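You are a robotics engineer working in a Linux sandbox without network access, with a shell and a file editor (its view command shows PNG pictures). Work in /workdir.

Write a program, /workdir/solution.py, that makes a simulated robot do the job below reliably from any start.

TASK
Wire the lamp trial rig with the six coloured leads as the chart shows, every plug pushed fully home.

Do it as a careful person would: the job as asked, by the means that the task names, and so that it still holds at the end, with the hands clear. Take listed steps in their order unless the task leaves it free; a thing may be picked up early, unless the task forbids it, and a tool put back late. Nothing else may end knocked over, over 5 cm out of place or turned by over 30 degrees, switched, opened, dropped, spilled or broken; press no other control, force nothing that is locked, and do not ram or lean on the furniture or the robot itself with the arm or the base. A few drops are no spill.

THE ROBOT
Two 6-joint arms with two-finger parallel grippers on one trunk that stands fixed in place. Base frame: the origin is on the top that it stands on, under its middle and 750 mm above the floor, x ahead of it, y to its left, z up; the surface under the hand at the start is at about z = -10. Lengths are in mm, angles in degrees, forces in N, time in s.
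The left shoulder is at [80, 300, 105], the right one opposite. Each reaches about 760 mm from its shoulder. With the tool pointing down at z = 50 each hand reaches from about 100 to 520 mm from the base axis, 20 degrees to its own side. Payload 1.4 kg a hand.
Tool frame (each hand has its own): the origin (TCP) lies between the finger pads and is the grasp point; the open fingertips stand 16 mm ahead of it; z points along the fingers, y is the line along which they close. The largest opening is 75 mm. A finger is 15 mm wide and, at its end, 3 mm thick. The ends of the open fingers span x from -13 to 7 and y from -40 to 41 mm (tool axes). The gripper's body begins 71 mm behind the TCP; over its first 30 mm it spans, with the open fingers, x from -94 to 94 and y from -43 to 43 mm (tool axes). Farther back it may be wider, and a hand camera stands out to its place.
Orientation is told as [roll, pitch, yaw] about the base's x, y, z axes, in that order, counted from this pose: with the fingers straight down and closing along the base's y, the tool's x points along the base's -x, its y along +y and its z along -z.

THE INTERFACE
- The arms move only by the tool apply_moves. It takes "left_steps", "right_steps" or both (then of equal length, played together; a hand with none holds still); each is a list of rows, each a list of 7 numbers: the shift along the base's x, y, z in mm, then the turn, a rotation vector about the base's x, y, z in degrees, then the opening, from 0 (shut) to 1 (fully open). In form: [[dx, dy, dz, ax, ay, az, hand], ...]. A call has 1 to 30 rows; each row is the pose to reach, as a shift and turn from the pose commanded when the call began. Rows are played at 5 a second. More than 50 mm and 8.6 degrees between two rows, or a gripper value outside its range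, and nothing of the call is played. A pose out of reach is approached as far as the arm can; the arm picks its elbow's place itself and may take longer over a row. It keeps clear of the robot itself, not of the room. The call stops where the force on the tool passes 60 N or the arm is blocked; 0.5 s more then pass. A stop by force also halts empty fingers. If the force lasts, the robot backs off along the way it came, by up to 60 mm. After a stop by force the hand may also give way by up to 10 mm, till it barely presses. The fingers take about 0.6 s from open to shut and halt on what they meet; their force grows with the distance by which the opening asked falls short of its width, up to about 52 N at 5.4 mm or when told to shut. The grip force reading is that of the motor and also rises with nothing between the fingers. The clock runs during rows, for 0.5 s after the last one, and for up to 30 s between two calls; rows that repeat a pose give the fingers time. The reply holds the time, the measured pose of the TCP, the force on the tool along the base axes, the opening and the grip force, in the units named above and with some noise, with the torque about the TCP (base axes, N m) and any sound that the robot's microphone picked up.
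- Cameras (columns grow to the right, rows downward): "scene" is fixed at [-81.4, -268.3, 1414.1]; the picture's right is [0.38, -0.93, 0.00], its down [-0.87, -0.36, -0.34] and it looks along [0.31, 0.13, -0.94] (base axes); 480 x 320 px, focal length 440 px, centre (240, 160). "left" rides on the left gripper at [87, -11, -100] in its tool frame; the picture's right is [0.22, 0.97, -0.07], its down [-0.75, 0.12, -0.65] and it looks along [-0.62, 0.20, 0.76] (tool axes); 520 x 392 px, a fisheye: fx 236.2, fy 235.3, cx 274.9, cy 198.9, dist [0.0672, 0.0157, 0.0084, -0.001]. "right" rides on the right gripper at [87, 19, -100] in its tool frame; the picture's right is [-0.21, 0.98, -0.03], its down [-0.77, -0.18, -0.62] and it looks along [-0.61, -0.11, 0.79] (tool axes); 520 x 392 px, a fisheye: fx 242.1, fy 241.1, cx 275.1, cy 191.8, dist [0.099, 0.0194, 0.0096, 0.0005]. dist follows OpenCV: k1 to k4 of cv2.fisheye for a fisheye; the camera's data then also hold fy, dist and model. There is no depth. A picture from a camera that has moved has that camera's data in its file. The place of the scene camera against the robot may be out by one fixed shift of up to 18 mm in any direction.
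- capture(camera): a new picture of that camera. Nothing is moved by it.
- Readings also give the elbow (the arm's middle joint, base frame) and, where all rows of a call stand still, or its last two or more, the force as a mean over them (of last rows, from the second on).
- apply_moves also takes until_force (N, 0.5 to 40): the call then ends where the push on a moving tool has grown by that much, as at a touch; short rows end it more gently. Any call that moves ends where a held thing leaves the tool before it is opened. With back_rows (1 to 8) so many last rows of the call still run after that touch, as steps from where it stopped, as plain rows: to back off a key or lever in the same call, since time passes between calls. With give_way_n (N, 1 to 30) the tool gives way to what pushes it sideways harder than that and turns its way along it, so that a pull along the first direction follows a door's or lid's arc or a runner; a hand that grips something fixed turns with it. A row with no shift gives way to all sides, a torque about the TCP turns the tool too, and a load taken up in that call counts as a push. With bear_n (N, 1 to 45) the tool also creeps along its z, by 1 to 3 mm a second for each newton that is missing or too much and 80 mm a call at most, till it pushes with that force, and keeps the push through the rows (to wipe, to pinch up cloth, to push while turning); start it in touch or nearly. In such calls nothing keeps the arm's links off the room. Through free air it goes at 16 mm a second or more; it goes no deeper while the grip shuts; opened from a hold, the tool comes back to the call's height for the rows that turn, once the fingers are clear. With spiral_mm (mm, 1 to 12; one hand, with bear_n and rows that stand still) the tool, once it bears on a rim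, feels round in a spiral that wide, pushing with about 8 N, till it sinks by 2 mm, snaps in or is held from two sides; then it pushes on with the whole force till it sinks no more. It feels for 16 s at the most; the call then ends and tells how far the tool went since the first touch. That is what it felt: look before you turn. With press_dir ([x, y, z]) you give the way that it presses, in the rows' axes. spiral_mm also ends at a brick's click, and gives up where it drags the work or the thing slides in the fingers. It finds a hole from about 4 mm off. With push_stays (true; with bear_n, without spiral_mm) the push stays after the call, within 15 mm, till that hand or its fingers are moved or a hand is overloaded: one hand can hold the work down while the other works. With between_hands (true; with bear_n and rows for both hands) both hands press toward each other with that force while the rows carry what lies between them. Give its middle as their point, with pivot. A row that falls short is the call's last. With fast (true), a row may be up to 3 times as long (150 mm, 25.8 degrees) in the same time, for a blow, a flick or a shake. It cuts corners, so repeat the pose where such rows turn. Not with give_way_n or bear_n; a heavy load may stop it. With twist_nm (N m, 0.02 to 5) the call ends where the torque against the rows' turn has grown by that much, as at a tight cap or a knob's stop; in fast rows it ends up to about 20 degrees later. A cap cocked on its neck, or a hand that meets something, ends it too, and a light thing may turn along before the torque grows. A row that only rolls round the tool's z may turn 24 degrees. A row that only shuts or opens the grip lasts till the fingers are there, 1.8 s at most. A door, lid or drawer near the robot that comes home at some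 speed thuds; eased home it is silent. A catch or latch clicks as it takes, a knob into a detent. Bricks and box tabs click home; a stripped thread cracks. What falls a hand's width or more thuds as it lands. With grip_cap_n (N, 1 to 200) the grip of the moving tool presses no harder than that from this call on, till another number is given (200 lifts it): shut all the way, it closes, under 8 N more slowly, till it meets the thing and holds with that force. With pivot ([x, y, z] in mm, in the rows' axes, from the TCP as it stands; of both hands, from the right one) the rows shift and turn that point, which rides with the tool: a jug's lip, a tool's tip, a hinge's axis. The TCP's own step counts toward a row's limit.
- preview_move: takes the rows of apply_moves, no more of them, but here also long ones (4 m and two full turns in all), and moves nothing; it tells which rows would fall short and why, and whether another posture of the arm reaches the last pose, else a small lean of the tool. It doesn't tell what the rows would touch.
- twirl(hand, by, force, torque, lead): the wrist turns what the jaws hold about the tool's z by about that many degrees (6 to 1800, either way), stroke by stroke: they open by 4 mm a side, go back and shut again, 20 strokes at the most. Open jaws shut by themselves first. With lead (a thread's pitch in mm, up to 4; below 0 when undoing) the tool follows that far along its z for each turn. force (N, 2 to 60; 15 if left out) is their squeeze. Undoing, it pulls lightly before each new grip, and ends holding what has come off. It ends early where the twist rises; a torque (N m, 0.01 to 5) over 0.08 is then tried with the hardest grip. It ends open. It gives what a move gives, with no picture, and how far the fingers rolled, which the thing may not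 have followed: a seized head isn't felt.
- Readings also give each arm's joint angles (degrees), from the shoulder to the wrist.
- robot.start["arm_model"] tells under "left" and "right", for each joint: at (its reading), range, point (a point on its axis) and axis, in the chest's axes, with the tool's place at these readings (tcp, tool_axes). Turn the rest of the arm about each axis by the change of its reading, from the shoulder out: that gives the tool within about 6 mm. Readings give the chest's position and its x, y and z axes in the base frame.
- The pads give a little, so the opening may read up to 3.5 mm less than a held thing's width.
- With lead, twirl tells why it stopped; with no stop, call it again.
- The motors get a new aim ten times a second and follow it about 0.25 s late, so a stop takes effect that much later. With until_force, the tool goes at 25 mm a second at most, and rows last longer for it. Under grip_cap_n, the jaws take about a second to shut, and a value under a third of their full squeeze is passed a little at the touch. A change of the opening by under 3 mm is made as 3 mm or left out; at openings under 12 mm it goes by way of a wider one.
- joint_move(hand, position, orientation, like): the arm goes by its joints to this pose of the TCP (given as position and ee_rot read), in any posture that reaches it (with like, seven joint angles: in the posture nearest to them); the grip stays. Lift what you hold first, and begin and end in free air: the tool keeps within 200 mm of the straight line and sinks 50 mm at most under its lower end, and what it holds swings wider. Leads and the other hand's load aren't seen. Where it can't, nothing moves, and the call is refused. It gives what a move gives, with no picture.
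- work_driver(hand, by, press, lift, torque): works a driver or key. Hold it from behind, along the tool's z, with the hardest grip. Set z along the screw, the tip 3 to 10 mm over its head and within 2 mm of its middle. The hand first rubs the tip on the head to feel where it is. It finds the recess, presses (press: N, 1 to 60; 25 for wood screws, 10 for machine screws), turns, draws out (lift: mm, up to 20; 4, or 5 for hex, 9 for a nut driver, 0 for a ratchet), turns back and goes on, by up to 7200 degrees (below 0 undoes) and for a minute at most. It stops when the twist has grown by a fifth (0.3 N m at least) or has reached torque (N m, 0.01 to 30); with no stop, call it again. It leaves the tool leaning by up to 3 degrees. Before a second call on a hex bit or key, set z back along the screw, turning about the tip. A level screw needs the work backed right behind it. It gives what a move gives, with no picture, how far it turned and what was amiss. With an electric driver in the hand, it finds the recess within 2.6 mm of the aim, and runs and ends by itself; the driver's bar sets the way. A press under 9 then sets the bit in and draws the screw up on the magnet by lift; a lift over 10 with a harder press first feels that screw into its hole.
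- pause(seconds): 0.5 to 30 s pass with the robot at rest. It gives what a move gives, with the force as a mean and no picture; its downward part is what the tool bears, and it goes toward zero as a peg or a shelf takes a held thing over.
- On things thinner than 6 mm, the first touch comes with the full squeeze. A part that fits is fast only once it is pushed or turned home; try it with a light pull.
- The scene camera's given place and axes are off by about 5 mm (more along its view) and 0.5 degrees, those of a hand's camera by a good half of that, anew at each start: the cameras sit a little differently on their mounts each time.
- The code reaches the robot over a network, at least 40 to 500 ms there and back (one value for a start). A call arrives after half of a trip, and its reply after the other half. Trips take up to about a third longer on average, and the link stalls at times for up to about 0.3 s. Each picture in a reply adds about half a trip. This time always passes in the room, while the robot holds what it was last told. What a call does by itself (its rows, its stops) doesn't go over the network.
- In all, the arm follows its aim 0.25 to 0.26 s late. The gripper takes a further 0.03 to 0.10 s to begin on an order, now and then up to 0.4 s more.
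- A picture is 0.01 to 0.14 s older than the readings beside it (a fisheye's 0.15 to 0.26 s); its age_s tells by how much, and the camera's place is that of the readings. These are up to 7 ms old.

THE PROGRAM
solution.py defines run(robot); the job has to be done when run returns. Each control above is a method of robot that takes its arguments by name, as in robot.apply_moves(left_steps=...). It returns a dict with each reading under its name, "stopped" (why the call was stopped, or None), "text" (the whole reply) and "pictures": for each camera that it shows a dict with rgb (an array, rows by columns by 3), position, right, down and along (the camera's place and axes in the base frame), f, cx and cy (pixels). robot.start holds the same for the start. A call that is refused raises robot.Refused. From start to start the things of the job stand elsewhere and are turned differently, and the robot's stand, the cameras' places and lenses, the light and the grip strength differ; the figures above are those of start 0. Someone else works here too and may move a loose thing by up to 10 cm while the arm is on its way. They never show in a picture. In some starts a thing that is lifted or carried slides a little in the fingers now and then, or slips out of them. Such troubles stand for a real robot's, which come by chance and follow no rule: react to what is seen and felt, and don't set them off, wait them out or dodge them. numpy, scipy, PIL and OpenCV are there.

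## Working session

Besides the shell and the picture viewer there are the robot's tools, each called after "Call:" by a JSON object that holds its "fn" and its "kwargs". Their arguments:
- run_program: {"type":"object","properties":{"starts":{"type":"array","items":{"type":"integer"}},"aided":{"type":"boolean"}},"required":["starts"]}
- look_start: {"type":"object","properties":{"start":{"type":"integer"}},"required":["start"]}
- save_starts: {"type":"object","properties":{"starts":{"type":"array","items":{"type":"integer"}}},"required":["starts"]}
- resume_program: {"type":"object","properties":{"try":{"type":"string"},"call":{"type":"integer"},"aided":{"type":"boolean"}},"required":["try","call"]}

Start 0 reads:
time_s: 0.0
left_position: [397.9, 293.5, 132.6]
left_ee_rot: [-0.8, -0.1, 0.1]
left_ft_force: [-0.1, -0.3, 0.5]
left_moment: [0.0, 0.01, -0.02]
left_width: 75.0
left_grasp_force: 0.1
left_joint angles: [0.6, 24.8, 0.0, 72.5, 82.6, 89.2, 0.7]
left_elbow: [190.9, 299.0, 345.0]
right_position: [397.7, -294.0, 120.8]
right_ee_rot: [0.7, 1.4, -0.3]
right_ft_force: [0.4, -1.1, 0.1]
right_moment: [0.01, -0.02, 0.01]
right_width: 75.0
right_grasp_force: 0.1
right_joint angles: [0.6, 26.1, 0.0, 73.6, 81.7, 89.3, 0.9]
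right_elbow: [195.9, -299.0, 342.0]
chest position: [0.1, -0.0, 104.9]
chest axes: [[1.0, 0.0, 0.0], [0.0, 1.0, 0.0], [0.0, 0.0, 1.0]]
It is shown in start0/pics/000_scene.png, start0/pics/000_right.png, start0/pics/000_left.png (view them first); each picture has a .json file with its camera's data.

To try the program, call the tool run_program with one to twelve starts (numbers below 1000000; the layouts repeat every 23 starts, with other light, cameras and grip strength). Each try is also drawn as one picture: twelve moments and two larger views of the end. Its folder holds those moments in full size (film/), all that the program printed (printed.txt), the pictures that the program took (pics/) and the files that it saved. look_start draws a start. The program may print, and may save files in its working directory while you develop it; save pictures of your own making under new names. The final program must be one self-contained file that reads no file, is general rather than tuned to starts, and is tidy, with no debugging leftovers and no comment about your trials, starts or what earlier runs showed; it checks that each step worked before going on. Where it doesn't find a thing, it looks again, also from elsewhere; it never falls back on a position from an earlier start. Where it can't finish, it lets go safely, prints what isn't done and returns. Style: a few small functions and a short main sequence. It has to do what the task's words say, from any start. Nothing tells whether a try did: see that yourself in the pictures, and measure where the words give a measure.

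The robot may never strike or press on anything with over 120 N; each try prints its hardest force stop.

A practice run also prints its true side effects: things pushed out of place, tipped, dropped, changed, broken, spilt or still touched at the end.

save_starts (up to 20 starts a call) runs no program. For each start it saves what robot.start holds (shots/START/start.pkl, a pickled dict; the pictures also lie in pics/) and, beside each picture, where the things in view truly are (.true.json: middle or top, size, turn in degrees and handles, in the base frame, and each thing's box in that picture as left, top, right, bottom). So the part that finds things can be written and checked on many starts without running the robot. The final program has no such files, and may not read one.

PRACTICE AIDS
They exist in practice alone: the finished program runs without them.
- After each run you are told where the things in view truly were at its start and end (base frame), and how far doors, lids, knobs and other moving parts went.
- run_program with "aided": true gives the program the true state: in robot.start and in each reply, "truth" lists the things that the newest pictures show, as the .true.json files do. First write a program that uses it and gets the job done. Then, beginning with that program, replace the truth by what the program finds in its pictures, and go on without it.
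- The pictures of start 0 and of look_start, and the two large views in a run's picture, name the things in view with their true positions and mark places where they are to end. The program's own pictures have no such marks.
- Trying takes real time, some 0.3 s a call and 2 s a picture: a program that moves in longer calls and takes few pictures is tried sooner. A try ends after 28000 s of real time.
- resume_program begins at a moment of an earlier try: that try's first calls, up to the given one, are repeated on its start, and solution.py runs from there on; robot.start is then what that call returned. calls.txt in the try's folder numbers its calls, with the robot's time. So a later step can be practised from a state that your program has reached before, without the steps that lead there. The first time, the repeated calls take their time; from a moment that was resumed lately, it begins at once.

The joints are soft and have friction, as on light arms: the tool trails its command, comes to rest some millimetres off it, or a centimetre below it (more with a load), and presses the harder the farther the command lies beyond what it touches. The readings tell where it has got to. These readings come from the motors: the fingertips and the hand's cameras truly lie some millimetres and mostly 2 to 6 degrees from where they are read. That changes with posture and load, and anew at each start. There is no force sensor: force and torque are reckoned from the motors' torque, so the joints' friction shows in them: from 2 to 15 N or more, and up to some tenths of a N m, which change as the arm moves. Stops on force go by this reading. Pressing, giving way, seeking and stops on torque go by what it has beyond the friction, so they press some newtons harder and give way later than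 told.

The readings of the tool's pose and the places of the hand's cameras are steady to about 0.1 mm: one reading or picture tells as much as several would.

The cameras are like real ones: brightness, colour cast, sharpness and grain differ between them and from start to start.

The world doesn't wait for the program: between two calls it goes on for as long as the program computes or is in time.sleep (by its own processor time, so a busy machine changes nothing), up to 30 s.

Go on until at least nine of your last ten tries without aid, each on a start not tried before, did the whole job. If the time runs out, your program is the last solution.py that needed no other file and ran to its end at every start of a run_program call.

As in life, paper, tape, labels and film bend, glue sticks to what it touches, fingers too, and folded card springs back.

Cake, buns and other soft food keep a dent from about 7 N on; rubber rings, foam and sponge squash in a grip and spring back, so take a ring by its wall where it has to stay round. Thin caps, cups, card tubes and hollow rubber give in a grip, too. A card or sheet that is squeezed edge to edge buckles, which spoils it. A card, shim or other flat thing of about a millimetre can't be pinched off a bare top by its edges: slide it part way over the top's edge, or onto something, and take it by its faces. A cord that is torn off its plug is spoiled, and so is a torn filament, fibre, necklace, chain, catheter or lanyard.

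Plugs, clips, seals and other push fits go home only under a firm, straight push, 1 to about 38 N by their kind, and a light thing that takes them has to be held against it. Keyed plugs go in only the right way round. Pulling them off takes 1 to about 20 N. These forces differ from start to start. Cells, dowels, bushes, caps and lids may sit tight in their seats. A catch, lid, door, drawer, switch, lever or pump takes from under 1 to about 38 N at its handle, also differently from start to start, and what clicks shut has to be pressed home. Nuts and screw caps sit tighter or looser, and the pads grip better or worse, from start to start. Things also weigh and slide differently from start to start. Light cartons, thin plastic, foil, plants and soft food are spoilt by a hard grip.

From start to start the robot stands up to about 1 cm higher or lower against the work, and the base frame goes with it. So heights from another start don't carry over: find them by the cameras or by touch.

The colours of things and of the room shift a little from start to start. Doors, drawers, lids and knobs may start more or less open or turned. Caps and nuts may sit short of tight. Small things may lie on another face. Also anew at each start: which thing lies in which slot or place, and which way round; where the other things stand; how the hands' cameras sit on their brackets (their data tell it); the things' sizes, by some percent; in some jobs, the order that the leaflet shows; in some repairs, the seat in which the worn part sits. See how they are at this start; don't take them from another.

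```bash
cd /workdir; ls -laR . | head -50; cat start0/pics/*.json; nproc; free -g
```

```text
.:
total 16
drwxr-xr-x  4 agent agent 4096 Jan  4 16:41 .
drwxr-xr-x 22 root  root  4096 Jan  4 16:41 ..
drwxr-xr-x  2 agent agent 4096 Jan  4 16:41 pics
drwxr-xr-x  3 agent agent 4096 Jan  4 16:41 start0

./pics:
total 8
drwxr-xr-x 2 agent agent 4096 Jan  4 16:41 .
drwxr-xr-x 4 agent agent 4096 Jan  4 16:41 ..

./start0:
total 12
drwxr-xr-x 3 agent agent 4096 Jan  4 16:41 .
drwxr-xr-x 4 agent agent 4096 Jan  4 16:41 ..
drwxr-xr-x 2 agent agent 4096 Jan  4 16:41 pics

./start0/pics:
total 792
drwxr-xr-x 2 agent agent   4096 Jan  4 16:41 .
drwxr-xr-x 3 agent agent   4096 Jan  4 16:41 ..
-rw-r--r-- 1 agent agent    269 Jan  1  1970 000_left.json
-rw-r--r-- 1 agent agent 248834 Jan  1  1970 000_left.png
-rw-r--r-- 1 agent agent    271 Jan  1  1970 000_right.json
-rw-r--r-- 1 agent agent 279977 Jan  1  1970 000_right.png
-rw-r--r-- 1 agent agent    197 Jan  1  1970 000_scene.json
-rw-r--r-- 1 agent agent 254755 Jan  1  1970 000_scene.png
{"position": [311.0, 283.1, 232.7], "right": [-0.223, 0.9731, 0.0588], "down": [0.7513, 0.1331, 0.6465], "along": [0.6212, 0.1883, -0.7607], "f": 236.2, "cx": 274.9, "cy": 198.9, "fy": 235.3, "dist": [0.0672, 0.0157, 0.0084, -0.001], "model": "fisheye", "age_s": 0.228}{"position": [312.6, -275.6, 223.7], "right": [0.2154, 0.9758, 0.0368], "down": [0.7786, -0.1944, 0.5967], "along": [0.5894, -0.0998, -0.8016], "f": 242.1, "cx": 275.1, "cy": 191.8, "fy": 241.1, "dist": [0.099, 0.0194, 0.0096, 0.0005], "model": "fisheye", "age_s": 0.164}{"position": [-81.4, -268.3, 1414.1], "right": [0.3781, -0.9258, 0.0], "down": [-0.8706, -0.3556, -0.3401], "along": [0.3149, 0.1286, -0.9404], "f": 439.6, "cx": 240.0, "cy": 160.0, "age_s": 0.022}2
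               total        used        free      shared  buff/cache   available
Mem:               3           0           3           0           0           3
Swap:              0           0           0
```

View /workdir/start0/pics/000_scene.png

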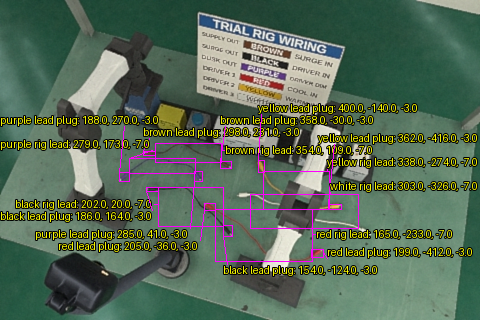

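View /workdir/start0/pics/000_left.png

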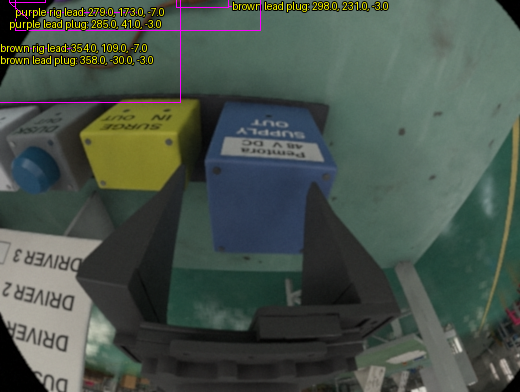

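View /workdir/start0/pics/000_right.png

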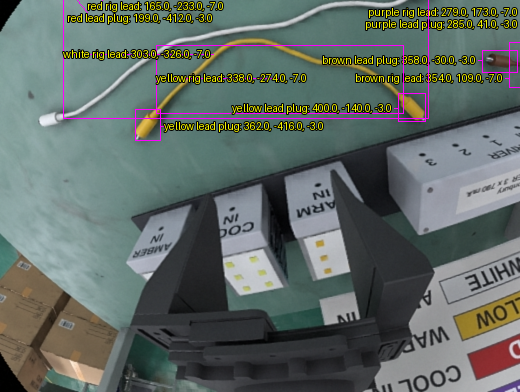

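Call:
{"fn": "save_starts", "kwargs": {"starts": [0,1,2,3,4,5,6,7,8,9,10,11]}}

```text
shots/0: start.pkl, pics/000_scene.true.json, pics/000_right.true.json, pics/000_left.true.json
shots/1: start.pkl, pics/000_scene.true.json, pics/000_right.true.json, pics/000_left.true.json
shots/2: start.pkl, pics/000_scene.true.json, pics/000_right.true.json, pics/000_left.true.json
shots/3: start.pkl, pics/000_scene.true.json, pics/000_right.true.json, pics/000_left.true.json
shots/4: start.pkl, pics/000_scene.true.json, pics/000_right.true.json, pics/000_left.true.json
shots/5: start.pkl, pics/000_scene.true.json, pics/000_right.true.json, pics/000_left.true.json
shots/6: start.pkl, pics/000_scene.true.json, pics/000_right.true.json, pics/000_left.true.json
shots/7: start.pkl, pics/000_scene.true.json, pics/000_right.true.json, pics/000_left.true.json
shots/8: start.pkl, pics/000_scene.true.json, pics/000_right.true.json, pics/000_left.true.json
shots/9: start.pkl, pics/000_scene.true.json, pics/000_right.true.json, pics/000_left.true.json
shots/10: start.pkl, pics/000_scene.true.json, pics/000_right.true.json, pics/000_left.true.json
shots/11: start.pkl, pics/000_scene.true.json, pics/000_right.true.json, pics/000_left.true.json
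```

```bash
cd /workdir; ls shots/0/pics; cat shots/0/pics/000_scene.true.json; echo; cat shots/0/pics/000_right.true.json; echo; cat shots/0/pics/000_left.true.json; python3 -c "
import pickle
d=pickle.load(open('shots/0/start.pkl','rb'))
for k,v in d.items():
    if k=='pictures':
        for c,p in v.items(): print(c,{a:(b if a!='rgb' else b.shape) for a,b in p.items()})
    else: print(k,v)
"; python3 -V; pip list 2>/dev/null
```

```text
000_left.json
000_left.png
000_left.true.json
000_right.json
000_right.png
000_right.true.json
000_scene.json
000_scene.png
000_scene.true.json
{"time_s": 0.0, "things": [{"name": "brown rig lead", "centre": [354.0, 109.0, -7.0], "corners": [[305.0, 212.0, -4.0], [305.0, 212.0, -4.0], [361.0, -11.0, -4.0], [361.0, -11.0, -4.0]], "top_z": -4.0, "box": [155, 143, 221, 162]}, {"name": "brown lead plug", "centre": [298.0, 231.0, -3.0], "size": [13.0, 13.0, 43.0], "yaw": 26.0, "tilt": 90, "foot_top_z": [-10.0, 3.0], "box": [143, 151, 155, 155]}, {"name": "brown lead plug", "centre": [358.0, -30.0, -3.0], "size": [13.0, 13.0, 43.0], "yaw": 170.0, "tilt": 90, "foot_top_z": [-10.0, 4.0], "box": [220, 161, 231, 168]}, {"name": "black rig lead", "centre": [202.0, 20.0, -7.0], "corners": [[193.0, 146.0, -4.0], [193.0, 146.0, -4.0], [162.0, -106.0, -4.0], [162.0, -106.0, -4.0]], "top_z": -4.0, "box": [158, 187, 223, 226]}, {"name": "black lead plug", "centre": [186.0, 164.0, -3.0], "size": [13.0, 13.0, 43.0], "yaw": 24.0, "tilt": 90, "foot_top_z": [-11.0, 4.0], "box": [146, 187, 158, 191]}, {"name": "black lead plug", "centre": [154.0, -124.0, -3.0], "size": [13.0, 13.0, 43.0], "yaw": 153.0, "tilt": 90, "foot_top_z": [-10.0, 4.0], "box": [223, 225, 232, 236]}, {"name": "purple rig lead", "centre": [279.0, 173.0, -7.0], "corners": [[206.0, 262.0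, -4.0], [206.0, 262.0, -4.0], [296.0, 58.0, -4.0], [306.0, 74.0, -5.0]], "top_z": -4.0, "box": [129, 158, 195, 173]}, {"name": "purple lead plug", "centre": [188.0, 270.0, -3.0], "size": [13.0, 13.0, 43.0], "yaw": -113.0, "tilt": 90, "foot_top_z": [-11.0, 4.0], "box": [119, 172, 129, 181]}, {"name": "purple lead plug", "centre": [285.0, 41.0, -3.0], "size": [13.0, 13.0, 43.0], "yaw": -33.0, "tilt": 90, "foot_top_z": [-11.0, 4.0], "box": [194, 171, 202, 181]}, {"name": "red rig lead", "centre": [165.0, -233.0, -7.0], "corners": [[202.0, -56.0, -4.0], [202.0, -56.0, -4.0], [164.0, -386.0, -5.0], [183.0, -401.0, -4.0]], "top_z": -4.0, "box": [215, 209, 312, 261]}, {"name": "red lead plug", "centre": [205.0, -36.0, -3.0], "size": [13.0, 13.0, 43.0], "yaw": -7.0, "tilt": 90, "foot_top_z": [-11.0, 4.0], "box": [204, 203, 215, 210]}, {"name": "red lead plug", "centre": [199.0, -412.0, -3.0], "size": [13.0, 13.0, 43.0], "yaw": -126.0, "tilt": 90, "foot_top_z": [-11.0, 4.0], "box": [311, 249, 323, 257]}, {"name": "yellow rig lead", "centre": [338.0, -274.0, -7.0], "corners": [[386.0, -153.0, -4.0], [386.0, -153.0, -4.0], [352.0, -399.0, -4.0], [352.0, -399.0, -4.0]], "top_z": -4.0, "box": [263, 171, 329, 209]}, {"name": "yellow lead plug", "centre": [400.0, -140.0, -3.0], "size": [13.0, 13.0, 43.0], "yaw": -45.0, "tilt": 90, "foot_top_z": [-11.0, 4.0], "box": [258, 160, 264, 172]}, {"name": "yellow lead plug", "centre": [362.0, -416.0, -3.0], "size": [13.0, 13.0, 43.0], "yaw": -150.0, "tilt": 90, "foot_top_z": [-10.0, 4.0], "box": [328, 204, 341, 209]}, {"name": "white rig lead", "centre": [303.0, -326.0, -7.0], "corners": [[291.0, -142.0, -4.0], [291.0, -142.0, -4.0], [322.0, -511.0, -4.0], [322.0, -511.0, -4.0]], "top_z": -4.0, "box": [250, 194, 358, 228]}]}
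{"time_s": 0.0, "things": [{"name": "brown rig lead", "centre": [354.0, 109.0, -7.0], "corners": [[305.0, 212.0, -4.0], [305.0, 212.0, -4.0], [361.0, -11.0, -4.0], [361.0, -11.0, -4.0]], "top_z": -4.0, "box": [509, 42, 591, 87]}, {"name": "brown lead plug", "centre": [298.0, 231.0, -3.0], "size": [13.0, 13.0, 43.0], "yaw": 26.0, "tilt": 90, "foot_top_z": [-10.0, 3.0]}, {"name": "brown lead plug", "centre": [358.0, -30.0, -3.0], "size": [13.0, 13.0, 43.0], "yaw": 170.0, "tilt": 90, "foot_top_z": [-10.0, 4.0], "box": [482, 50, 517, 72]}, {"name": "black rig lead", "centre": [202.0, 20.0, -7.0], "corners": [[193.0, 146.0, -4.0], [193.0, 146.0, -4.0], [162.0, -106.0, -4.0], [162.0, -106.0, -4.0]], "top_z": -4.0}, {"name": "black lead plug", "centre": [186.0, 164.0, -3.0], "size": [13.0, 13.0, 43.0], "yaw": 24.0, "tilt": 90, "foot_top_z": [-11.0, 4.0]}, {"name": "black lead plug", "centre": [154.0, -124.0, -3.0], "size": [13.0, 13.0, 43.0], "yaw": 153.0, "tilt": 90, "foot_top_z": [-10.0, 4.0]}, {"name": "purple rig lead", "centre": [279.0, 173.0, -7.0], "corners": [[206.0, 262.0, -4.0], [206.0, 262.0, -4.0], [296.0, 58.0, -4.0], [306.0, 74.0, -5.0]], "top_z": -4.0, "box": [562, 2, 575, 17]}, {"name": "purple lead plug", "centre": [188.0, 270.0, -3.0], "size": [13.0, 13.0, 43.0], "yaw": -113.0, "tilt": 90, "foot_top_z": [-11.0, 4.0]}, {"name": "purple lead plug", "centre": [285.0, 41.0, -3.0], "size": [13.0, 13.0, 43.0], "yaw": -33.0, "tilt": 90, "foot_top_z": [-11.0, 4.0], "box": [539, -27, 571, 10]}, {"name": "red rig lead", "centre": [165.0, -233.0, -7.0], "corners": [[202.0, -56.0, -4.0], [202.0, -56.0, -4.0], [164.0, -386.0, -5.0], [183.0, -401.0, -4.0]], "top_z": -4.0, "box": [87, -112, 118, -64]}, {"name": "red lead plug", "centre": [205.0, -36.0, -3.0], "size": [13.0,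 13.0, 43.0], "yaw": -7.0, "tilt": 90, "foot_top_z": [-11.0, 4.0]}, {"name": "red lead plug", "centre": [199.0, -412.0, -3.0], "size": [13.0, 13.0, 43.0], "yaw": -126.0, "tilt": 90, "foot_top_z": [-11.0, 4.0], "box": [67, -73, 107, -12]}, {"name": "yellow rig lead", "centre": [338.0, -274.0, -7.0], "corners": [[386.0, -153.0, -4.0], [386.0, -153.0, -4.0], [352.0, -399.0, -4.0], [352.0, -399.0, -4.0]], "top_z": -4.0, "box": [156, 45, 403, 113]}, {"name": "yellow lead plug", "centre": [400.0, -140.0, -3.0], "size": [13.0, 13.0, 43.0], "yaw": -45.0, "tilt": 90, "foot_top_z": [-11.0, 4.0], "box": [398, 93, 425, 121]}, {"name": "yellow lead plug", "centre": [362.0, -416.0, -3.0], "size": [13.0, 13.0, 43.0], "yaw": -150.0, "tilt": 90, "foot_top_z": [-10.0, 4.0], "box": [135, 109, 160, 140]}, {"name": "white rig lead", "centre": [303.0, -326.0, -7.0], "corners": [[291.0, -142.0, -4.0], [291.0, -142.0, -4.0], [322.0, -511.0, -4.0], [322.0, -511.0, -4.0]], "top_z": -4.0, "box": [63, -5, 428, 118]}]}
{"time_s": 0.0, "things": [{"name": "brown rig lead", "centre": [354.0, 109.0, -7.0], "corners": [[305.0, 212.0, -4.0], [305.0, 212.0, -4.0], [361.0, -11.0, -4.0], [361.0, -11.0, -4.0]], "top_z": -4.0, "box": [-16, -1, 180, 102]}, {"name": "brown lead plug", "centre": [298.0, 231.0, -3.0], "size": [13.0, 13.0, 43.0], "yaw": 26.0, "tilt": 90, "foot_top_z": [-10.0, 3.0], "box": [176, -18, 228, 7]}, {"name": "brown lead plug", "centre": [358.0, -30.0, -3.0], "size": [13.0, 13.0, 43.0], "yaw": 170.0, "tilt": 90, "foot_top_z": [-10.0, 4.0], "box": [-10, 51, -2, 61]}, {"name": "black rig lead", "centre": [202.0, 20.0, -7.0], "corners": [[193.0, 146.0, -4.0], [193.0, 146.0, -4.0], [162.0, -106.0, -4.0], [162.0, -106.0, -4.0]], "top_z": -4.0}, {"name": "black lead plug", "centre": [186.0, 164.0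, -3.0], "size": [13.0, 13.0, 43.0], "yaw": 24.0, "tilt": 90, "foot_top_z": [-11.0, 4.0]}, {"name": "black lead plug", "centre": [154.0, -124.0, -3.0], "size": [13.0, 13.0, 43.0], "yaw": 153.0, "tilt": 90, "foot_top_z": [-10.0, 4.0]}, {"name": "purple rig lead", "centre": [279.0, 173.0, -7.0], "corners": [[206.0, 262.0, -4.0], [206.0, 262.0, -4.0], [296.0, 58.0, -4.0], [306.0, 74.0, -5.0]], "top_z": -4.0, "box": [15, -102, 260, 30]}, {"name": "purple lead plug", "centre": [188.0, 270.0, -3.0], "size": [13.0, 13.0, 43.0], "yaw": -113.0, "tilt": 90, "foot_top_z": [-11.0, 4.0]}, {"name": "purple lead plug", "centre": [285.0, 41.0, -3.0], "size": [13.0, 13.0, 43.0], "yaw": -33.0, "tilt": 90, "foot_top_z": [-11.0, 4.0], "box": [9, -37, 45, 2]}, {"name": "red rig lead", "centre": [165.0, -233.0, -7.0], "corners": [[202.0, -56.0, -4.0], [202.0, -56.0, -4.0], [164.0, -386.0, -5.0], [183.0, -401.0, -4.0]], "top_z": -4.0}, {"name": "red lead plug", "centre": [205.0, -36.0, -3.0], "size": [13.0, 13.0, 43.0], "yaw": -7.0, "tilt": 90, "foot_top_z": [-11.0, 4.0]}, {"name": "red lead plug", "centre": [199.0, -412.0, -3.0], "size": [13.0, 13.0, 43.0], "yaw": -126.0, "tilt": 90, "foot_top_z": [-11.0, 4.0]}, {"name": "yellow rig lead", "centre": [338.0, -274.0, -7.0], "corners": [[386.0, -153.0, -4.0], [386.0, -153.0, -4.0], [352.0, -399.0, -4.0], [352.0, -399.0, -4.0]], "top_z": -4.0}, {"name": "yellow lead plug", "centre": [400.0, -140.0, -3.0], "size": [13.0, 13.0, 43.0], "yaw": -45.0, "tilt": 90, "foot_top_z": [-11.0, 4.0]}, {"name": "yellow lead plug", "centre": [362.0, -416.0, -3.0], "size": [13.0, 13.0, 43.0], "yaw": -150.0, "tilt": 90, "foot_top_z": [-10.0, 4.0]}, {"name": "white rig lead", "centre": [303.0, -326.0, -7.0], "corners": [[291.0, -142.0, -4.0], [291.0, -142.0, -4.0],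 [322.0, -511.0, -4.0], [322.0, -511.0, -4.0]], "top_z": -4.0}]}stopped None
text time_s: 0.0
left_position: [397.9, 293.5, 132.6]
left_ee_rot: [-0.8, -0.1, 0.1]
left_ft_force: [-0.1, -0.3, 0.5]
left_moment: [0.0, 0.01, -0.02]
left_width: 75.0
left_grasp_force: 0.1
left_joint angles: [0.6, 24.8, 0.0, 72.5, 82.6, 89.2, 0.7]
left_elbow: [190.9, 299.0, 345.0]
right_position: [397.7, -294.0, 120.8]
right_ee_rot: [0.7, 1.4, -0.3]
right_ft_force: [0.4, -1.1, 0.1]
right_moment: [0.01, -0.02, 0.01]
right_width: 75.0
right_grasp_force: 0.1
right_joint angles: [0.6, 26.1, 0.0, 73.6, 81.7, 89.3, 0.9]
right_elbow: [195.9, -299.0, 342.0]
chest position: [0.1, -0.0, 104.9]
chest axes: [[1.0, 0.0, 0.0], [0.0, 1.0, 0.0], [0.0, 0.0, 1.0]]
time_s 0.0
left_position [397.9, 293.5, 132.6]
left_ee_rot [-0.8, -0.1, 0.1]
left_ft_force [-0.1, -0.3, 0.5]
left_moment [0.0, 0.01, -0.02]
left_width 75.0
left_grasp_force 0.1
left_joint angles [0.6, 24.8, 0.0, 72.5, 82.6, 89.2, 0.7]
left_elbow [190.9, 299.0, 345.0]
right_position [397.7, -294.0, 120.8]
right_ee_rot [0.7, 1.4, -0.3]
right_ft_force [0.4, -1.1, 0.1]
right_moment [0.01, -0.02, 0.01]
right_width 75.0
right_grasp_force 0.1
right_joint angles [0.6, 26.1, 0.0, 73.6, 81.7, 89.3, 0.9]
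right_elbow [195.9, -299.0, 342.0]
chest position [0.1, -0.0, 104.9]
chest axes [[1.0, 0.0, 0.0], [0.0, 1.0, 0.0], [0.0, 0.0, 1.0]]
scene {'position': array([ -81.4, -268.3, 1414.1]), 'right': array([ 0.3781, -0.9258,  0.    ]), 'down': array([-0.8706, -0.3556, -0.3401]), 'along': array([ 0.3149,  0.1286, -0.9404]), 'f': 439.6, 'cx': 240.0, 'cy': 160.0, 'age_s': 0.022, 'rgb': (320, 480, 3)}
right {'position': array([ 312.6, -275.6,  223.7]), 'right': array([0.2154, 0.9758, 0.0368]), 'down': array([ 0.7786, -0.1944,  0.5967]), 'along': array([ 0.5894, -0.0998, -0.8016]), 'f': 242.1, 'cx': 275.1, 'cy': 191.8, 'fy': 241.1, 'dist': array([0.099 , 0.0194, 0.0096, 0.0005]), 'model': 'fisheye', 'age_s': 0.164, 'rgb': (392, 520, 3)}
left {'position': array([311. , 283.1, 232.7]), 'right': array([-0.223 ,  0.9731,  0.0588]), 'down': array([0.7513, 0.1331, 0.6465]), 'along': array([ 0.6212,  0.1883, -0.7607]), 'f': 236.2, 'cx': 274.9, 'cy': 198.9, 'fy': 235.3, 'dist': array([ 0.0672,  0.0157,  0.0084, -0.001 ]), 'model': 'fisheye', 'age_s': 0.228, 'rgb': (392, 520, 3)}
arm_model {'left': {'at': [0.63, 24.85, 0.0, 72.47, 82.61, 89.22, 0.73], 'range': [[-148.0, 173.0], [-88.0, 118.0], [0.0, 0.0], [2.0, 175.0], [-88.0, 88.0], [2.0, 178.0], [-118.0, 118.0]], 'point': [[60.0, 300.0, -40.9], [80.0, 299.8, 0.0], [80.0, 299.8, 0.0], [190.9, 298.5, 239.6], [441.6, 295.8, 267.9], [481.1, 295.3, 193.9], [441.7, 295.3, 158.6]], 'axis': [[0.0, 0.0, -1.0], [0.0111, 0.9999, 0.0], [0.0, 0.0, 0.0], [0.0111, 0.9999, 0.0], [0.0111, 0.9999, 0.0], [0.9999, -0.0111, 0.0012], [-0.0011, 0.0136, 0.9999]], 'slides': [False, False, False, False, False, False, False], 'tcp': [397.8, 293.4, 27.6], 'tool_axes': [[-1.0, -0.0017, -0.001], [-0.0017, 0.9999, -0.0136], [0.0011, -0.0136, -0.9999]]}, 'right': {'at':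 [0.58, 26.08, 0.0, 73.58, 81.72, 89.3, 0.89], 'range': [[-148.0, 173.0], [-88.0, 118.0], [0.0, 0.0], [2.0, 175.0], [-88.0, 88.0], [2.0, 178.0], [-118.0, 118.0]], 'point': [[60.0, -300.0, -40.9], [80.0, -299.8, 0.0], [80.0, -299.8, 0.0], [196.1, -298.6, 237.1], [447.7, -296.1, 255.2], [485.4, -295.7, 180.3], [445.0, -295.7, 145.9]], 'axis': [[0.0, 0.0, 1.0], [-0.0101, 1.0, 0.0], [0.0, 0.0, 0.0], [-0.0101, 1.0, 0.0], [-0.0101, 1.0, 0.0], [-0.9997, -0.0101, 0.0241], [-0.0242, 0.012, -0.9996]], 'slides': [False, False, False, False, False, False, False], 'tcp': [397.8, -293.9, 16.0], 'tool_axes': [[-0.9997, 0.0055, 0.0243], [0.0058, 0.9999, 0.0119], [-0.0242, 0.012, -0.9996]]}}
Python 3.13.15
```

```bash
cd /workdir; mkdir -p v; python3 -c "
import cv2,numpy as np
ims=[cv2.resize(cv2.imread(f'shots/{i}/pics/000_scene.png'),None,fx=2,fy=2,interpolation=cv2.INTER_CUBIC) for i in range(12)]
for k in range(3):
    cv2.imwrite(f'v/sc{k}.png',np.vstack([np.hstack(ims[4*k:4*k+2]),np.hstack(ims[4*k+2:4*k+4])]))
"
```

```text
(no output)
```

View /workdir/v/sc0.png

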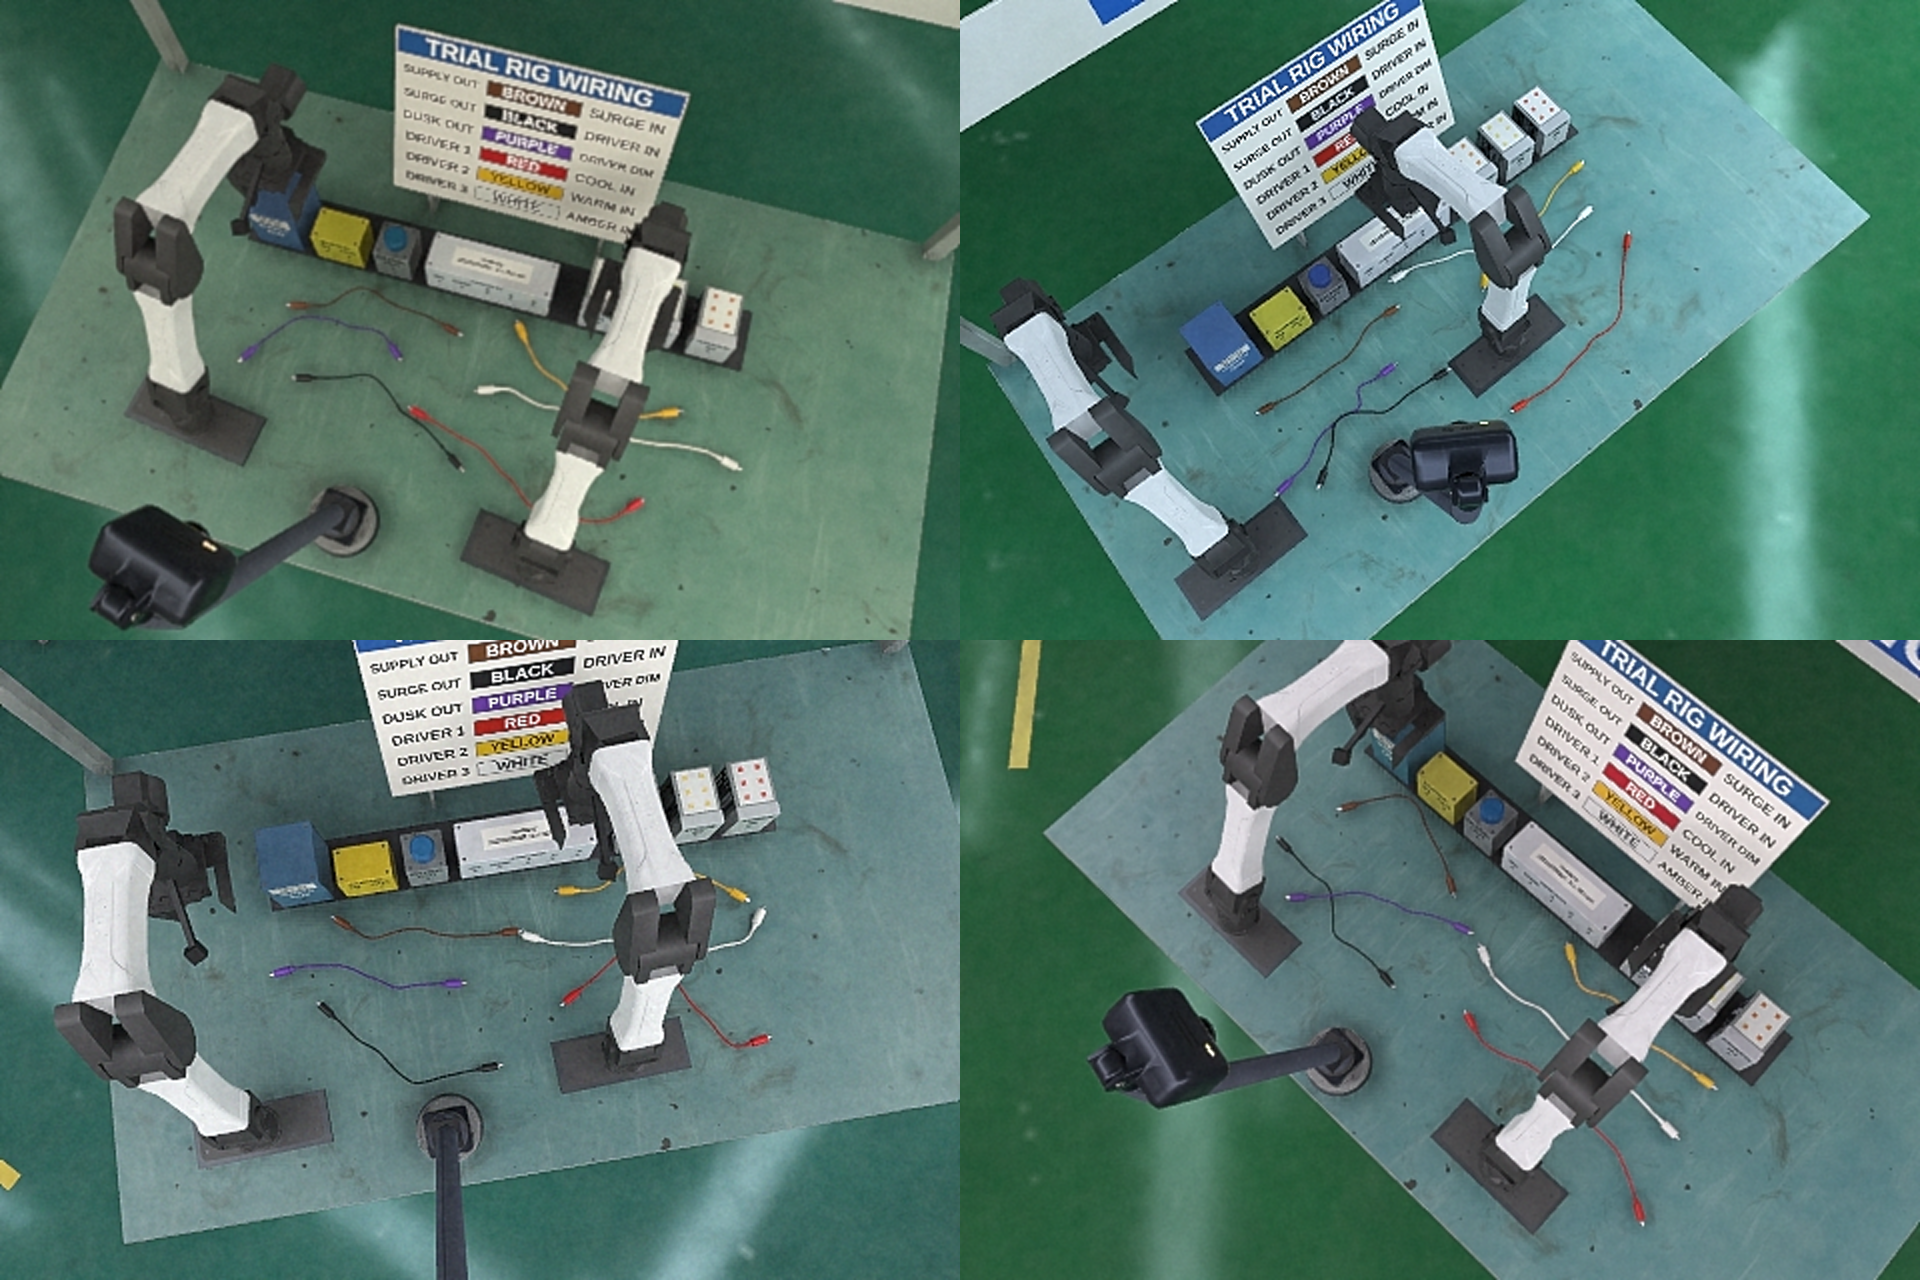

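View /workdir/v/sc1.png

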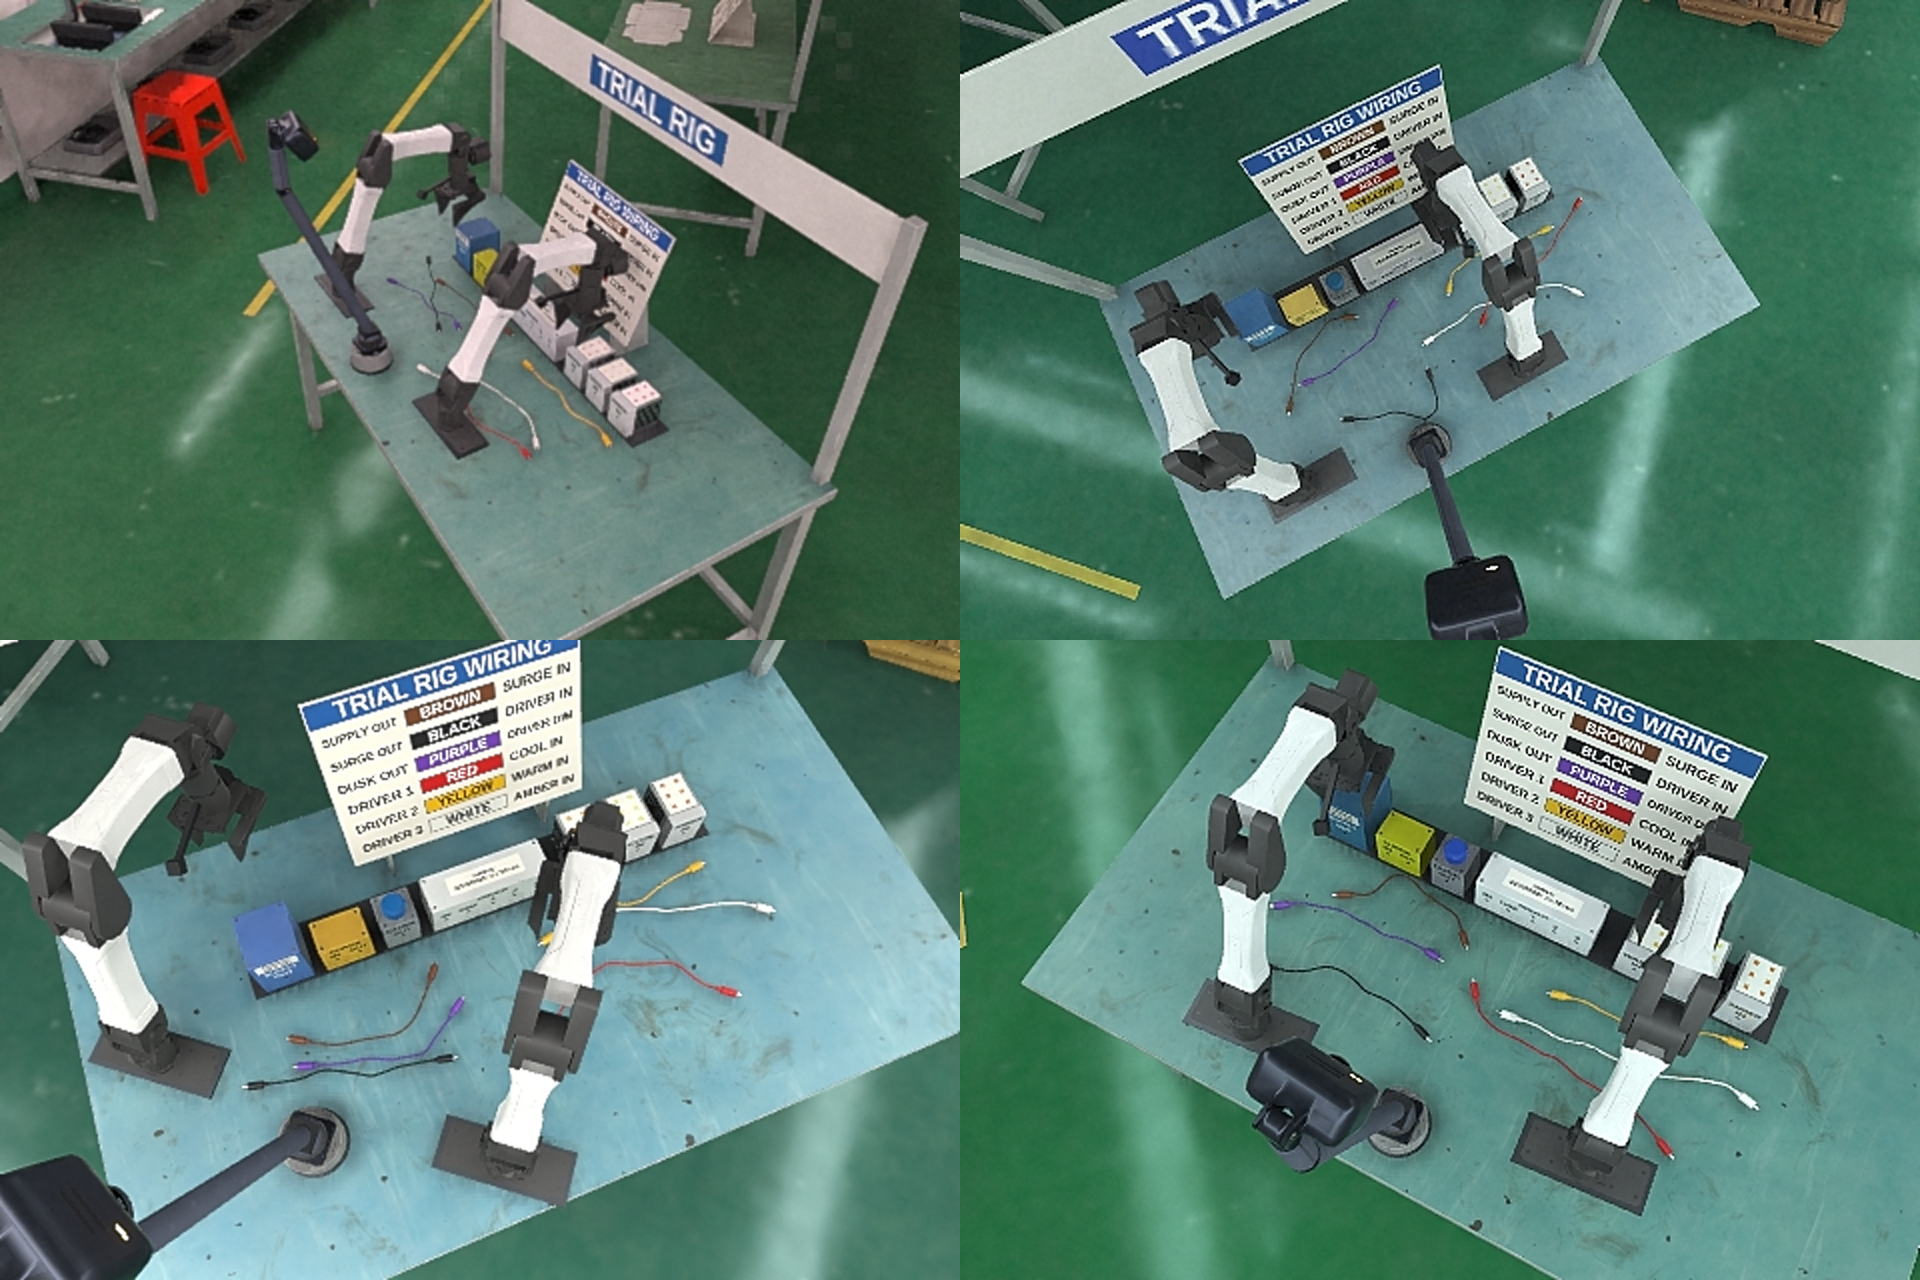

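View /workdir/v/sc2.png

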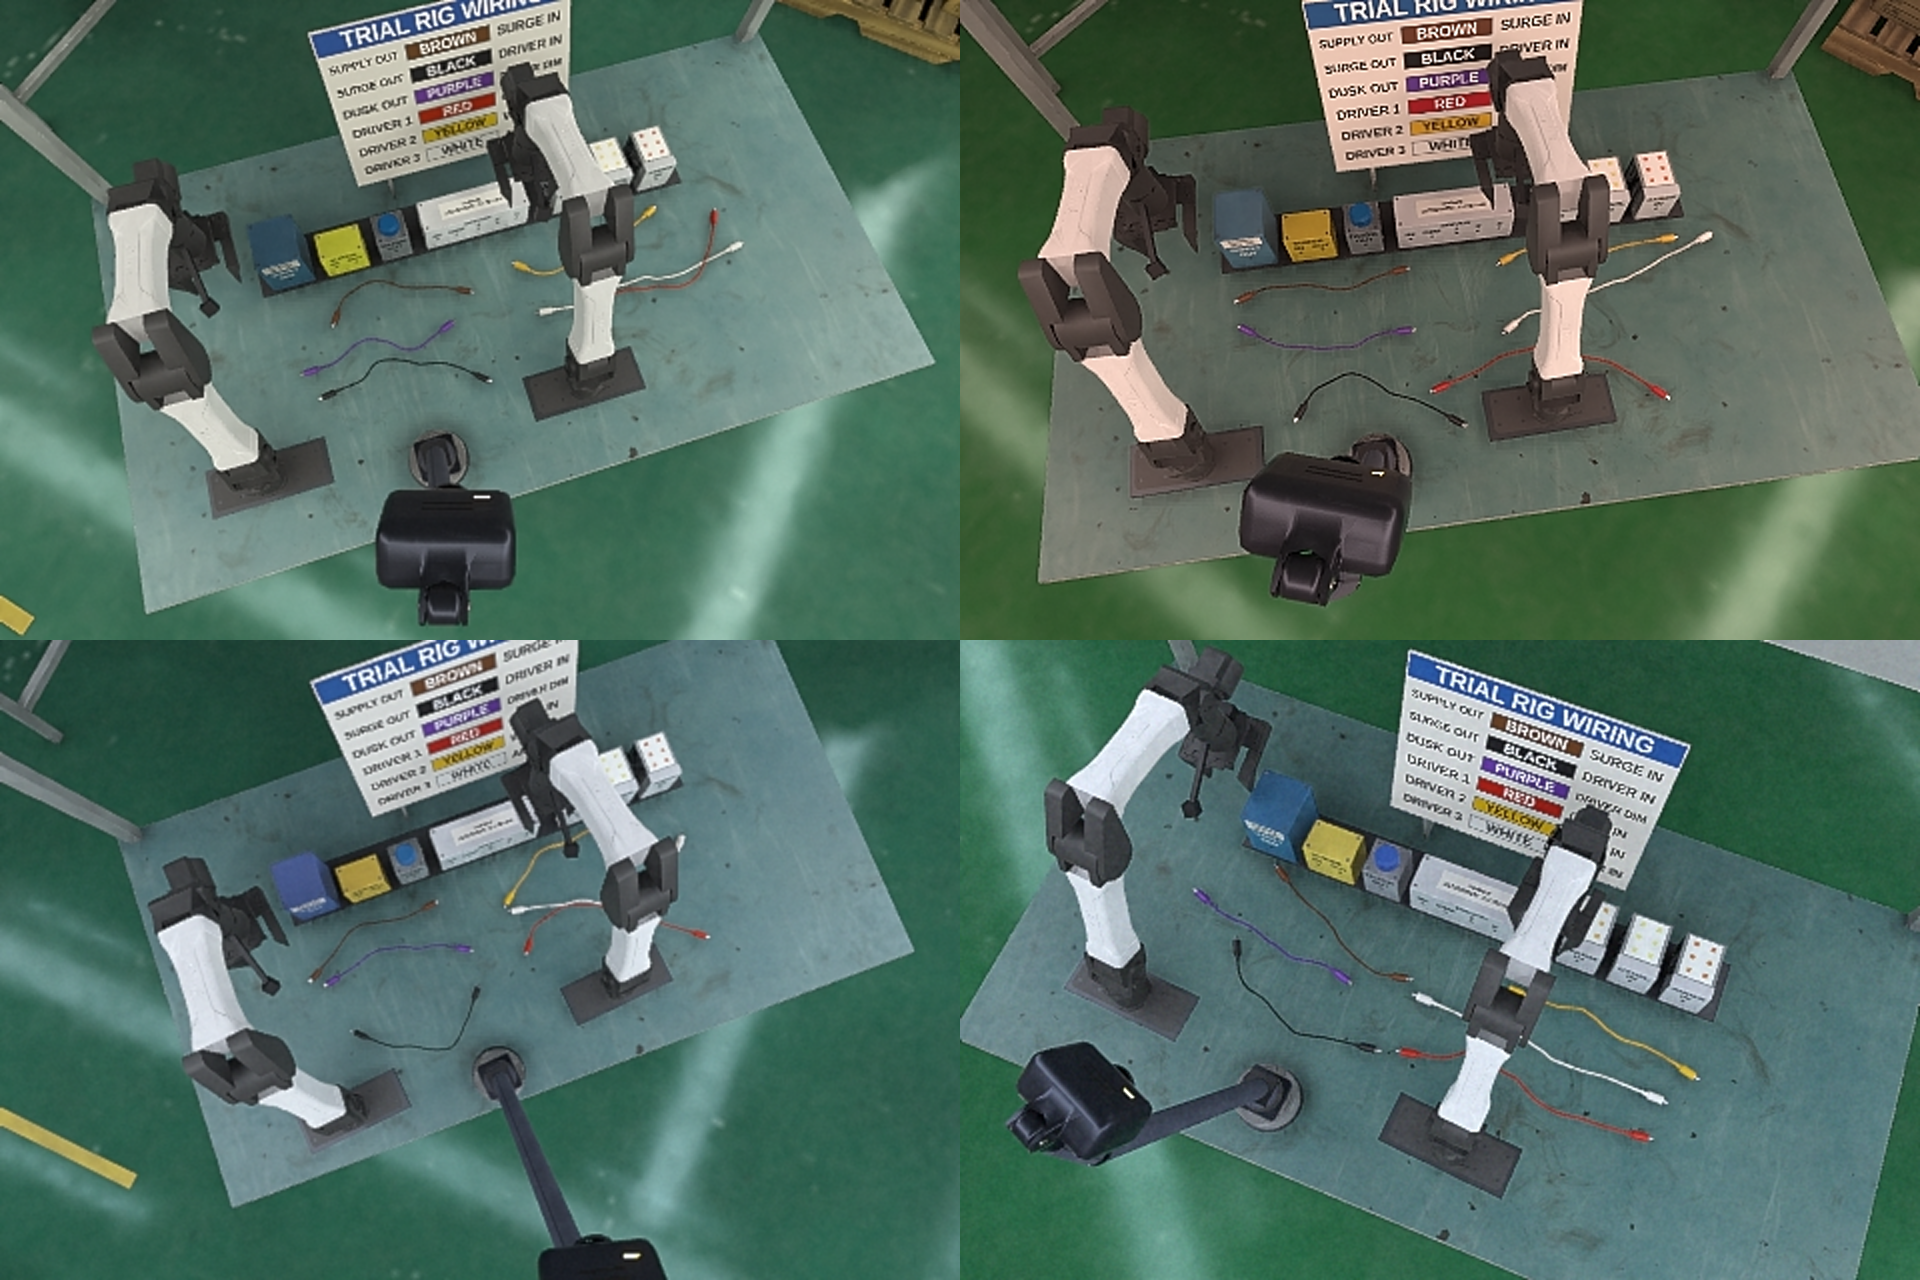

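Call:
{"fn": "save_starts", "kwargs": {"starts": [12,13,14,15,16,17,18,19,20,21,22,23,24,25,26,27,28,29,30,31]}}

```text
shots/12: start.pkl, pics/000_scene.true.json, pics/000_right.true.json, pics/000_left.true.json
shots/13: start.pkl, pics/000_scene.true.json, pics/000_right.true.json, pics/000_left.true.json
shots/14: start.pkl, pics/000_scene.true.json, pics/000_right.true.json, pics/000_left.true.json
shots/15: start.pkl, pics/000_scene.true.json, pics/000_right.true.json, pics/000_left.true.json
shots/16: start.pkl, pics/000_scene.true.json, pics/000_right.true.json, pics/000_left.true.json
shots/17: start.pkl, pics/000_scene.true.json, pics/000_right.true.json, pics/000_left.true.json
shots/18: start.pkl, pics/000_scene.true.json, pics/000_right.true.json, pics/000_left.true.json
shots/19: start.pkl, pics/000_scene.true.json, pics/000_right.true.json, pics/000_left.true.json
shots/20: start.pkl, pics/000_scene.true.json, pics/000_right.true.json, pics/000_left.true.json
shots/21: start.pkl, pics/000_scene.true.json, pics/000_right.true.json, pics/000_left.true.json
shots/22: start.pkl, pics/000_scene.true.json, pics/000_right.true.json, pics/000_left.true.json
shots/23: start.pkl, pics/000_scene.true.json, pics/000_right.true.json, pics/000_left.true.json
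shots/24: start.pkl, pics/000_scene.true.json, pics/000_right.true.json, pics/000_left.true.json
shots/25: start.pkl, pics/000_scene.true.json, pics/000_right.true.json, pics/000_left.true.json
shots/26: start.pkl, pics/000_scene.true.json, pics/000_right.true.json, pics/000_left.true.json
shots/27: start.pkl, pics/000_scene.true.json, pics/000_right.true.json, pics/000_left.true.json
shots/28: start.pkl, pics/000_scene.true.json, pics/000_right.true.json, pics/000_left.true.json
shots/29: start.pkl, pics/000_scene.true.json, pics/000_right.true.json, pics/000_left.true.json
shots/30: start.pkl, pics/000_scene.true.json, pics/000_right.true.json, pics/000_left.true.json
shots/31: start.pkl, pics/000_scene.true.json, pics/000_right.true.json, pics/000_left.true.json
```

```bash
cd /workdir; python3 -c "
import cv2,numpy as np
ims=[cv2.imread(f'shots/{i}/pics/000_scene.png') for i in range(12,32)]
cv2.imwrite('v/sc3.png',np.vstack([np.hstack(ims[4*k:4*k+4]) for k in range(5)]))
print(cv2.__version__, np.__version__)
import scipy; print(scipy.__version__)
"
python3 -c "import matplotlib" ; python3 -c "import torch"; python3 -c "import sklearn"; python3 -c "import numba"; which gcc g++ cc
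python3 - <<'E'
import json,pickle,numpy as np
for i in range(32):
    th={}
    for c in ['scene','left','right']:
        for t in json.load(open(f'/workdir/shots/{i}/pics/000_{c}.true.json'))['things']:
            th[(t['name'],tuple(t['centre']) if 'centre' in t else 0)]=t
    d=pickle.load(open(f'/workdir/shots/{i}/start.pkl','rb'))
    print(i,d['scene']['position'],d['scene']['f'],sorted(set(k[0] for k in th if 'lead' not in k[0])))
    print('    ',' '.join(f"{k[0][:3]}({k[1][0]:.0f},{k[1][1]:.0f},{k[1][2]:.0f}|{t['yaw']:.0f})" for k,t in th.items() if 'plug' in k[0]), set(tuple(t['size']) for k,t in th.items() if 'plug' in k[0]))
E
```

```text
4.12.0 2.3.5
1.16.1Traceback (most recent call last):
  File "<string>", line 1, in <module>
    import matplotlib
ModuleNotFoundError: No module named 'matplotlib'
Traceback (most recent call last):
  File "<string>", line 1, in <module>
    import torch
ModuleNotFoundError: No module named 'torch'
Traceback (most recent call last):
  File "<string>", line 1, in <module>
    import sklearn
ModuleNotFoundError: No module named 'sklearn'
Traceback (most recent call last):
  File "<string>", line 1, in <module>
    import numba
ModuleNotFoundError: No module named 'numba'
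which: no gcc in (/usr/local/sbin:/usr/local/bin:/usr/sbin:/usr/bin:/sbin:/bin)
which: no g++ in (/usr/local/sbin:/usr/local/bin:/usr/sbin:/usr/bin:/sbin:/bin)
which: no cc in (/usr/local/sbin:/usr/local/bin:/usr/sbin:/usr/bin:/sbin:/bin)
Traceback (most recent call last):
  File "<stdin>", line 8, in <module>
KeyError: 'scene'
```

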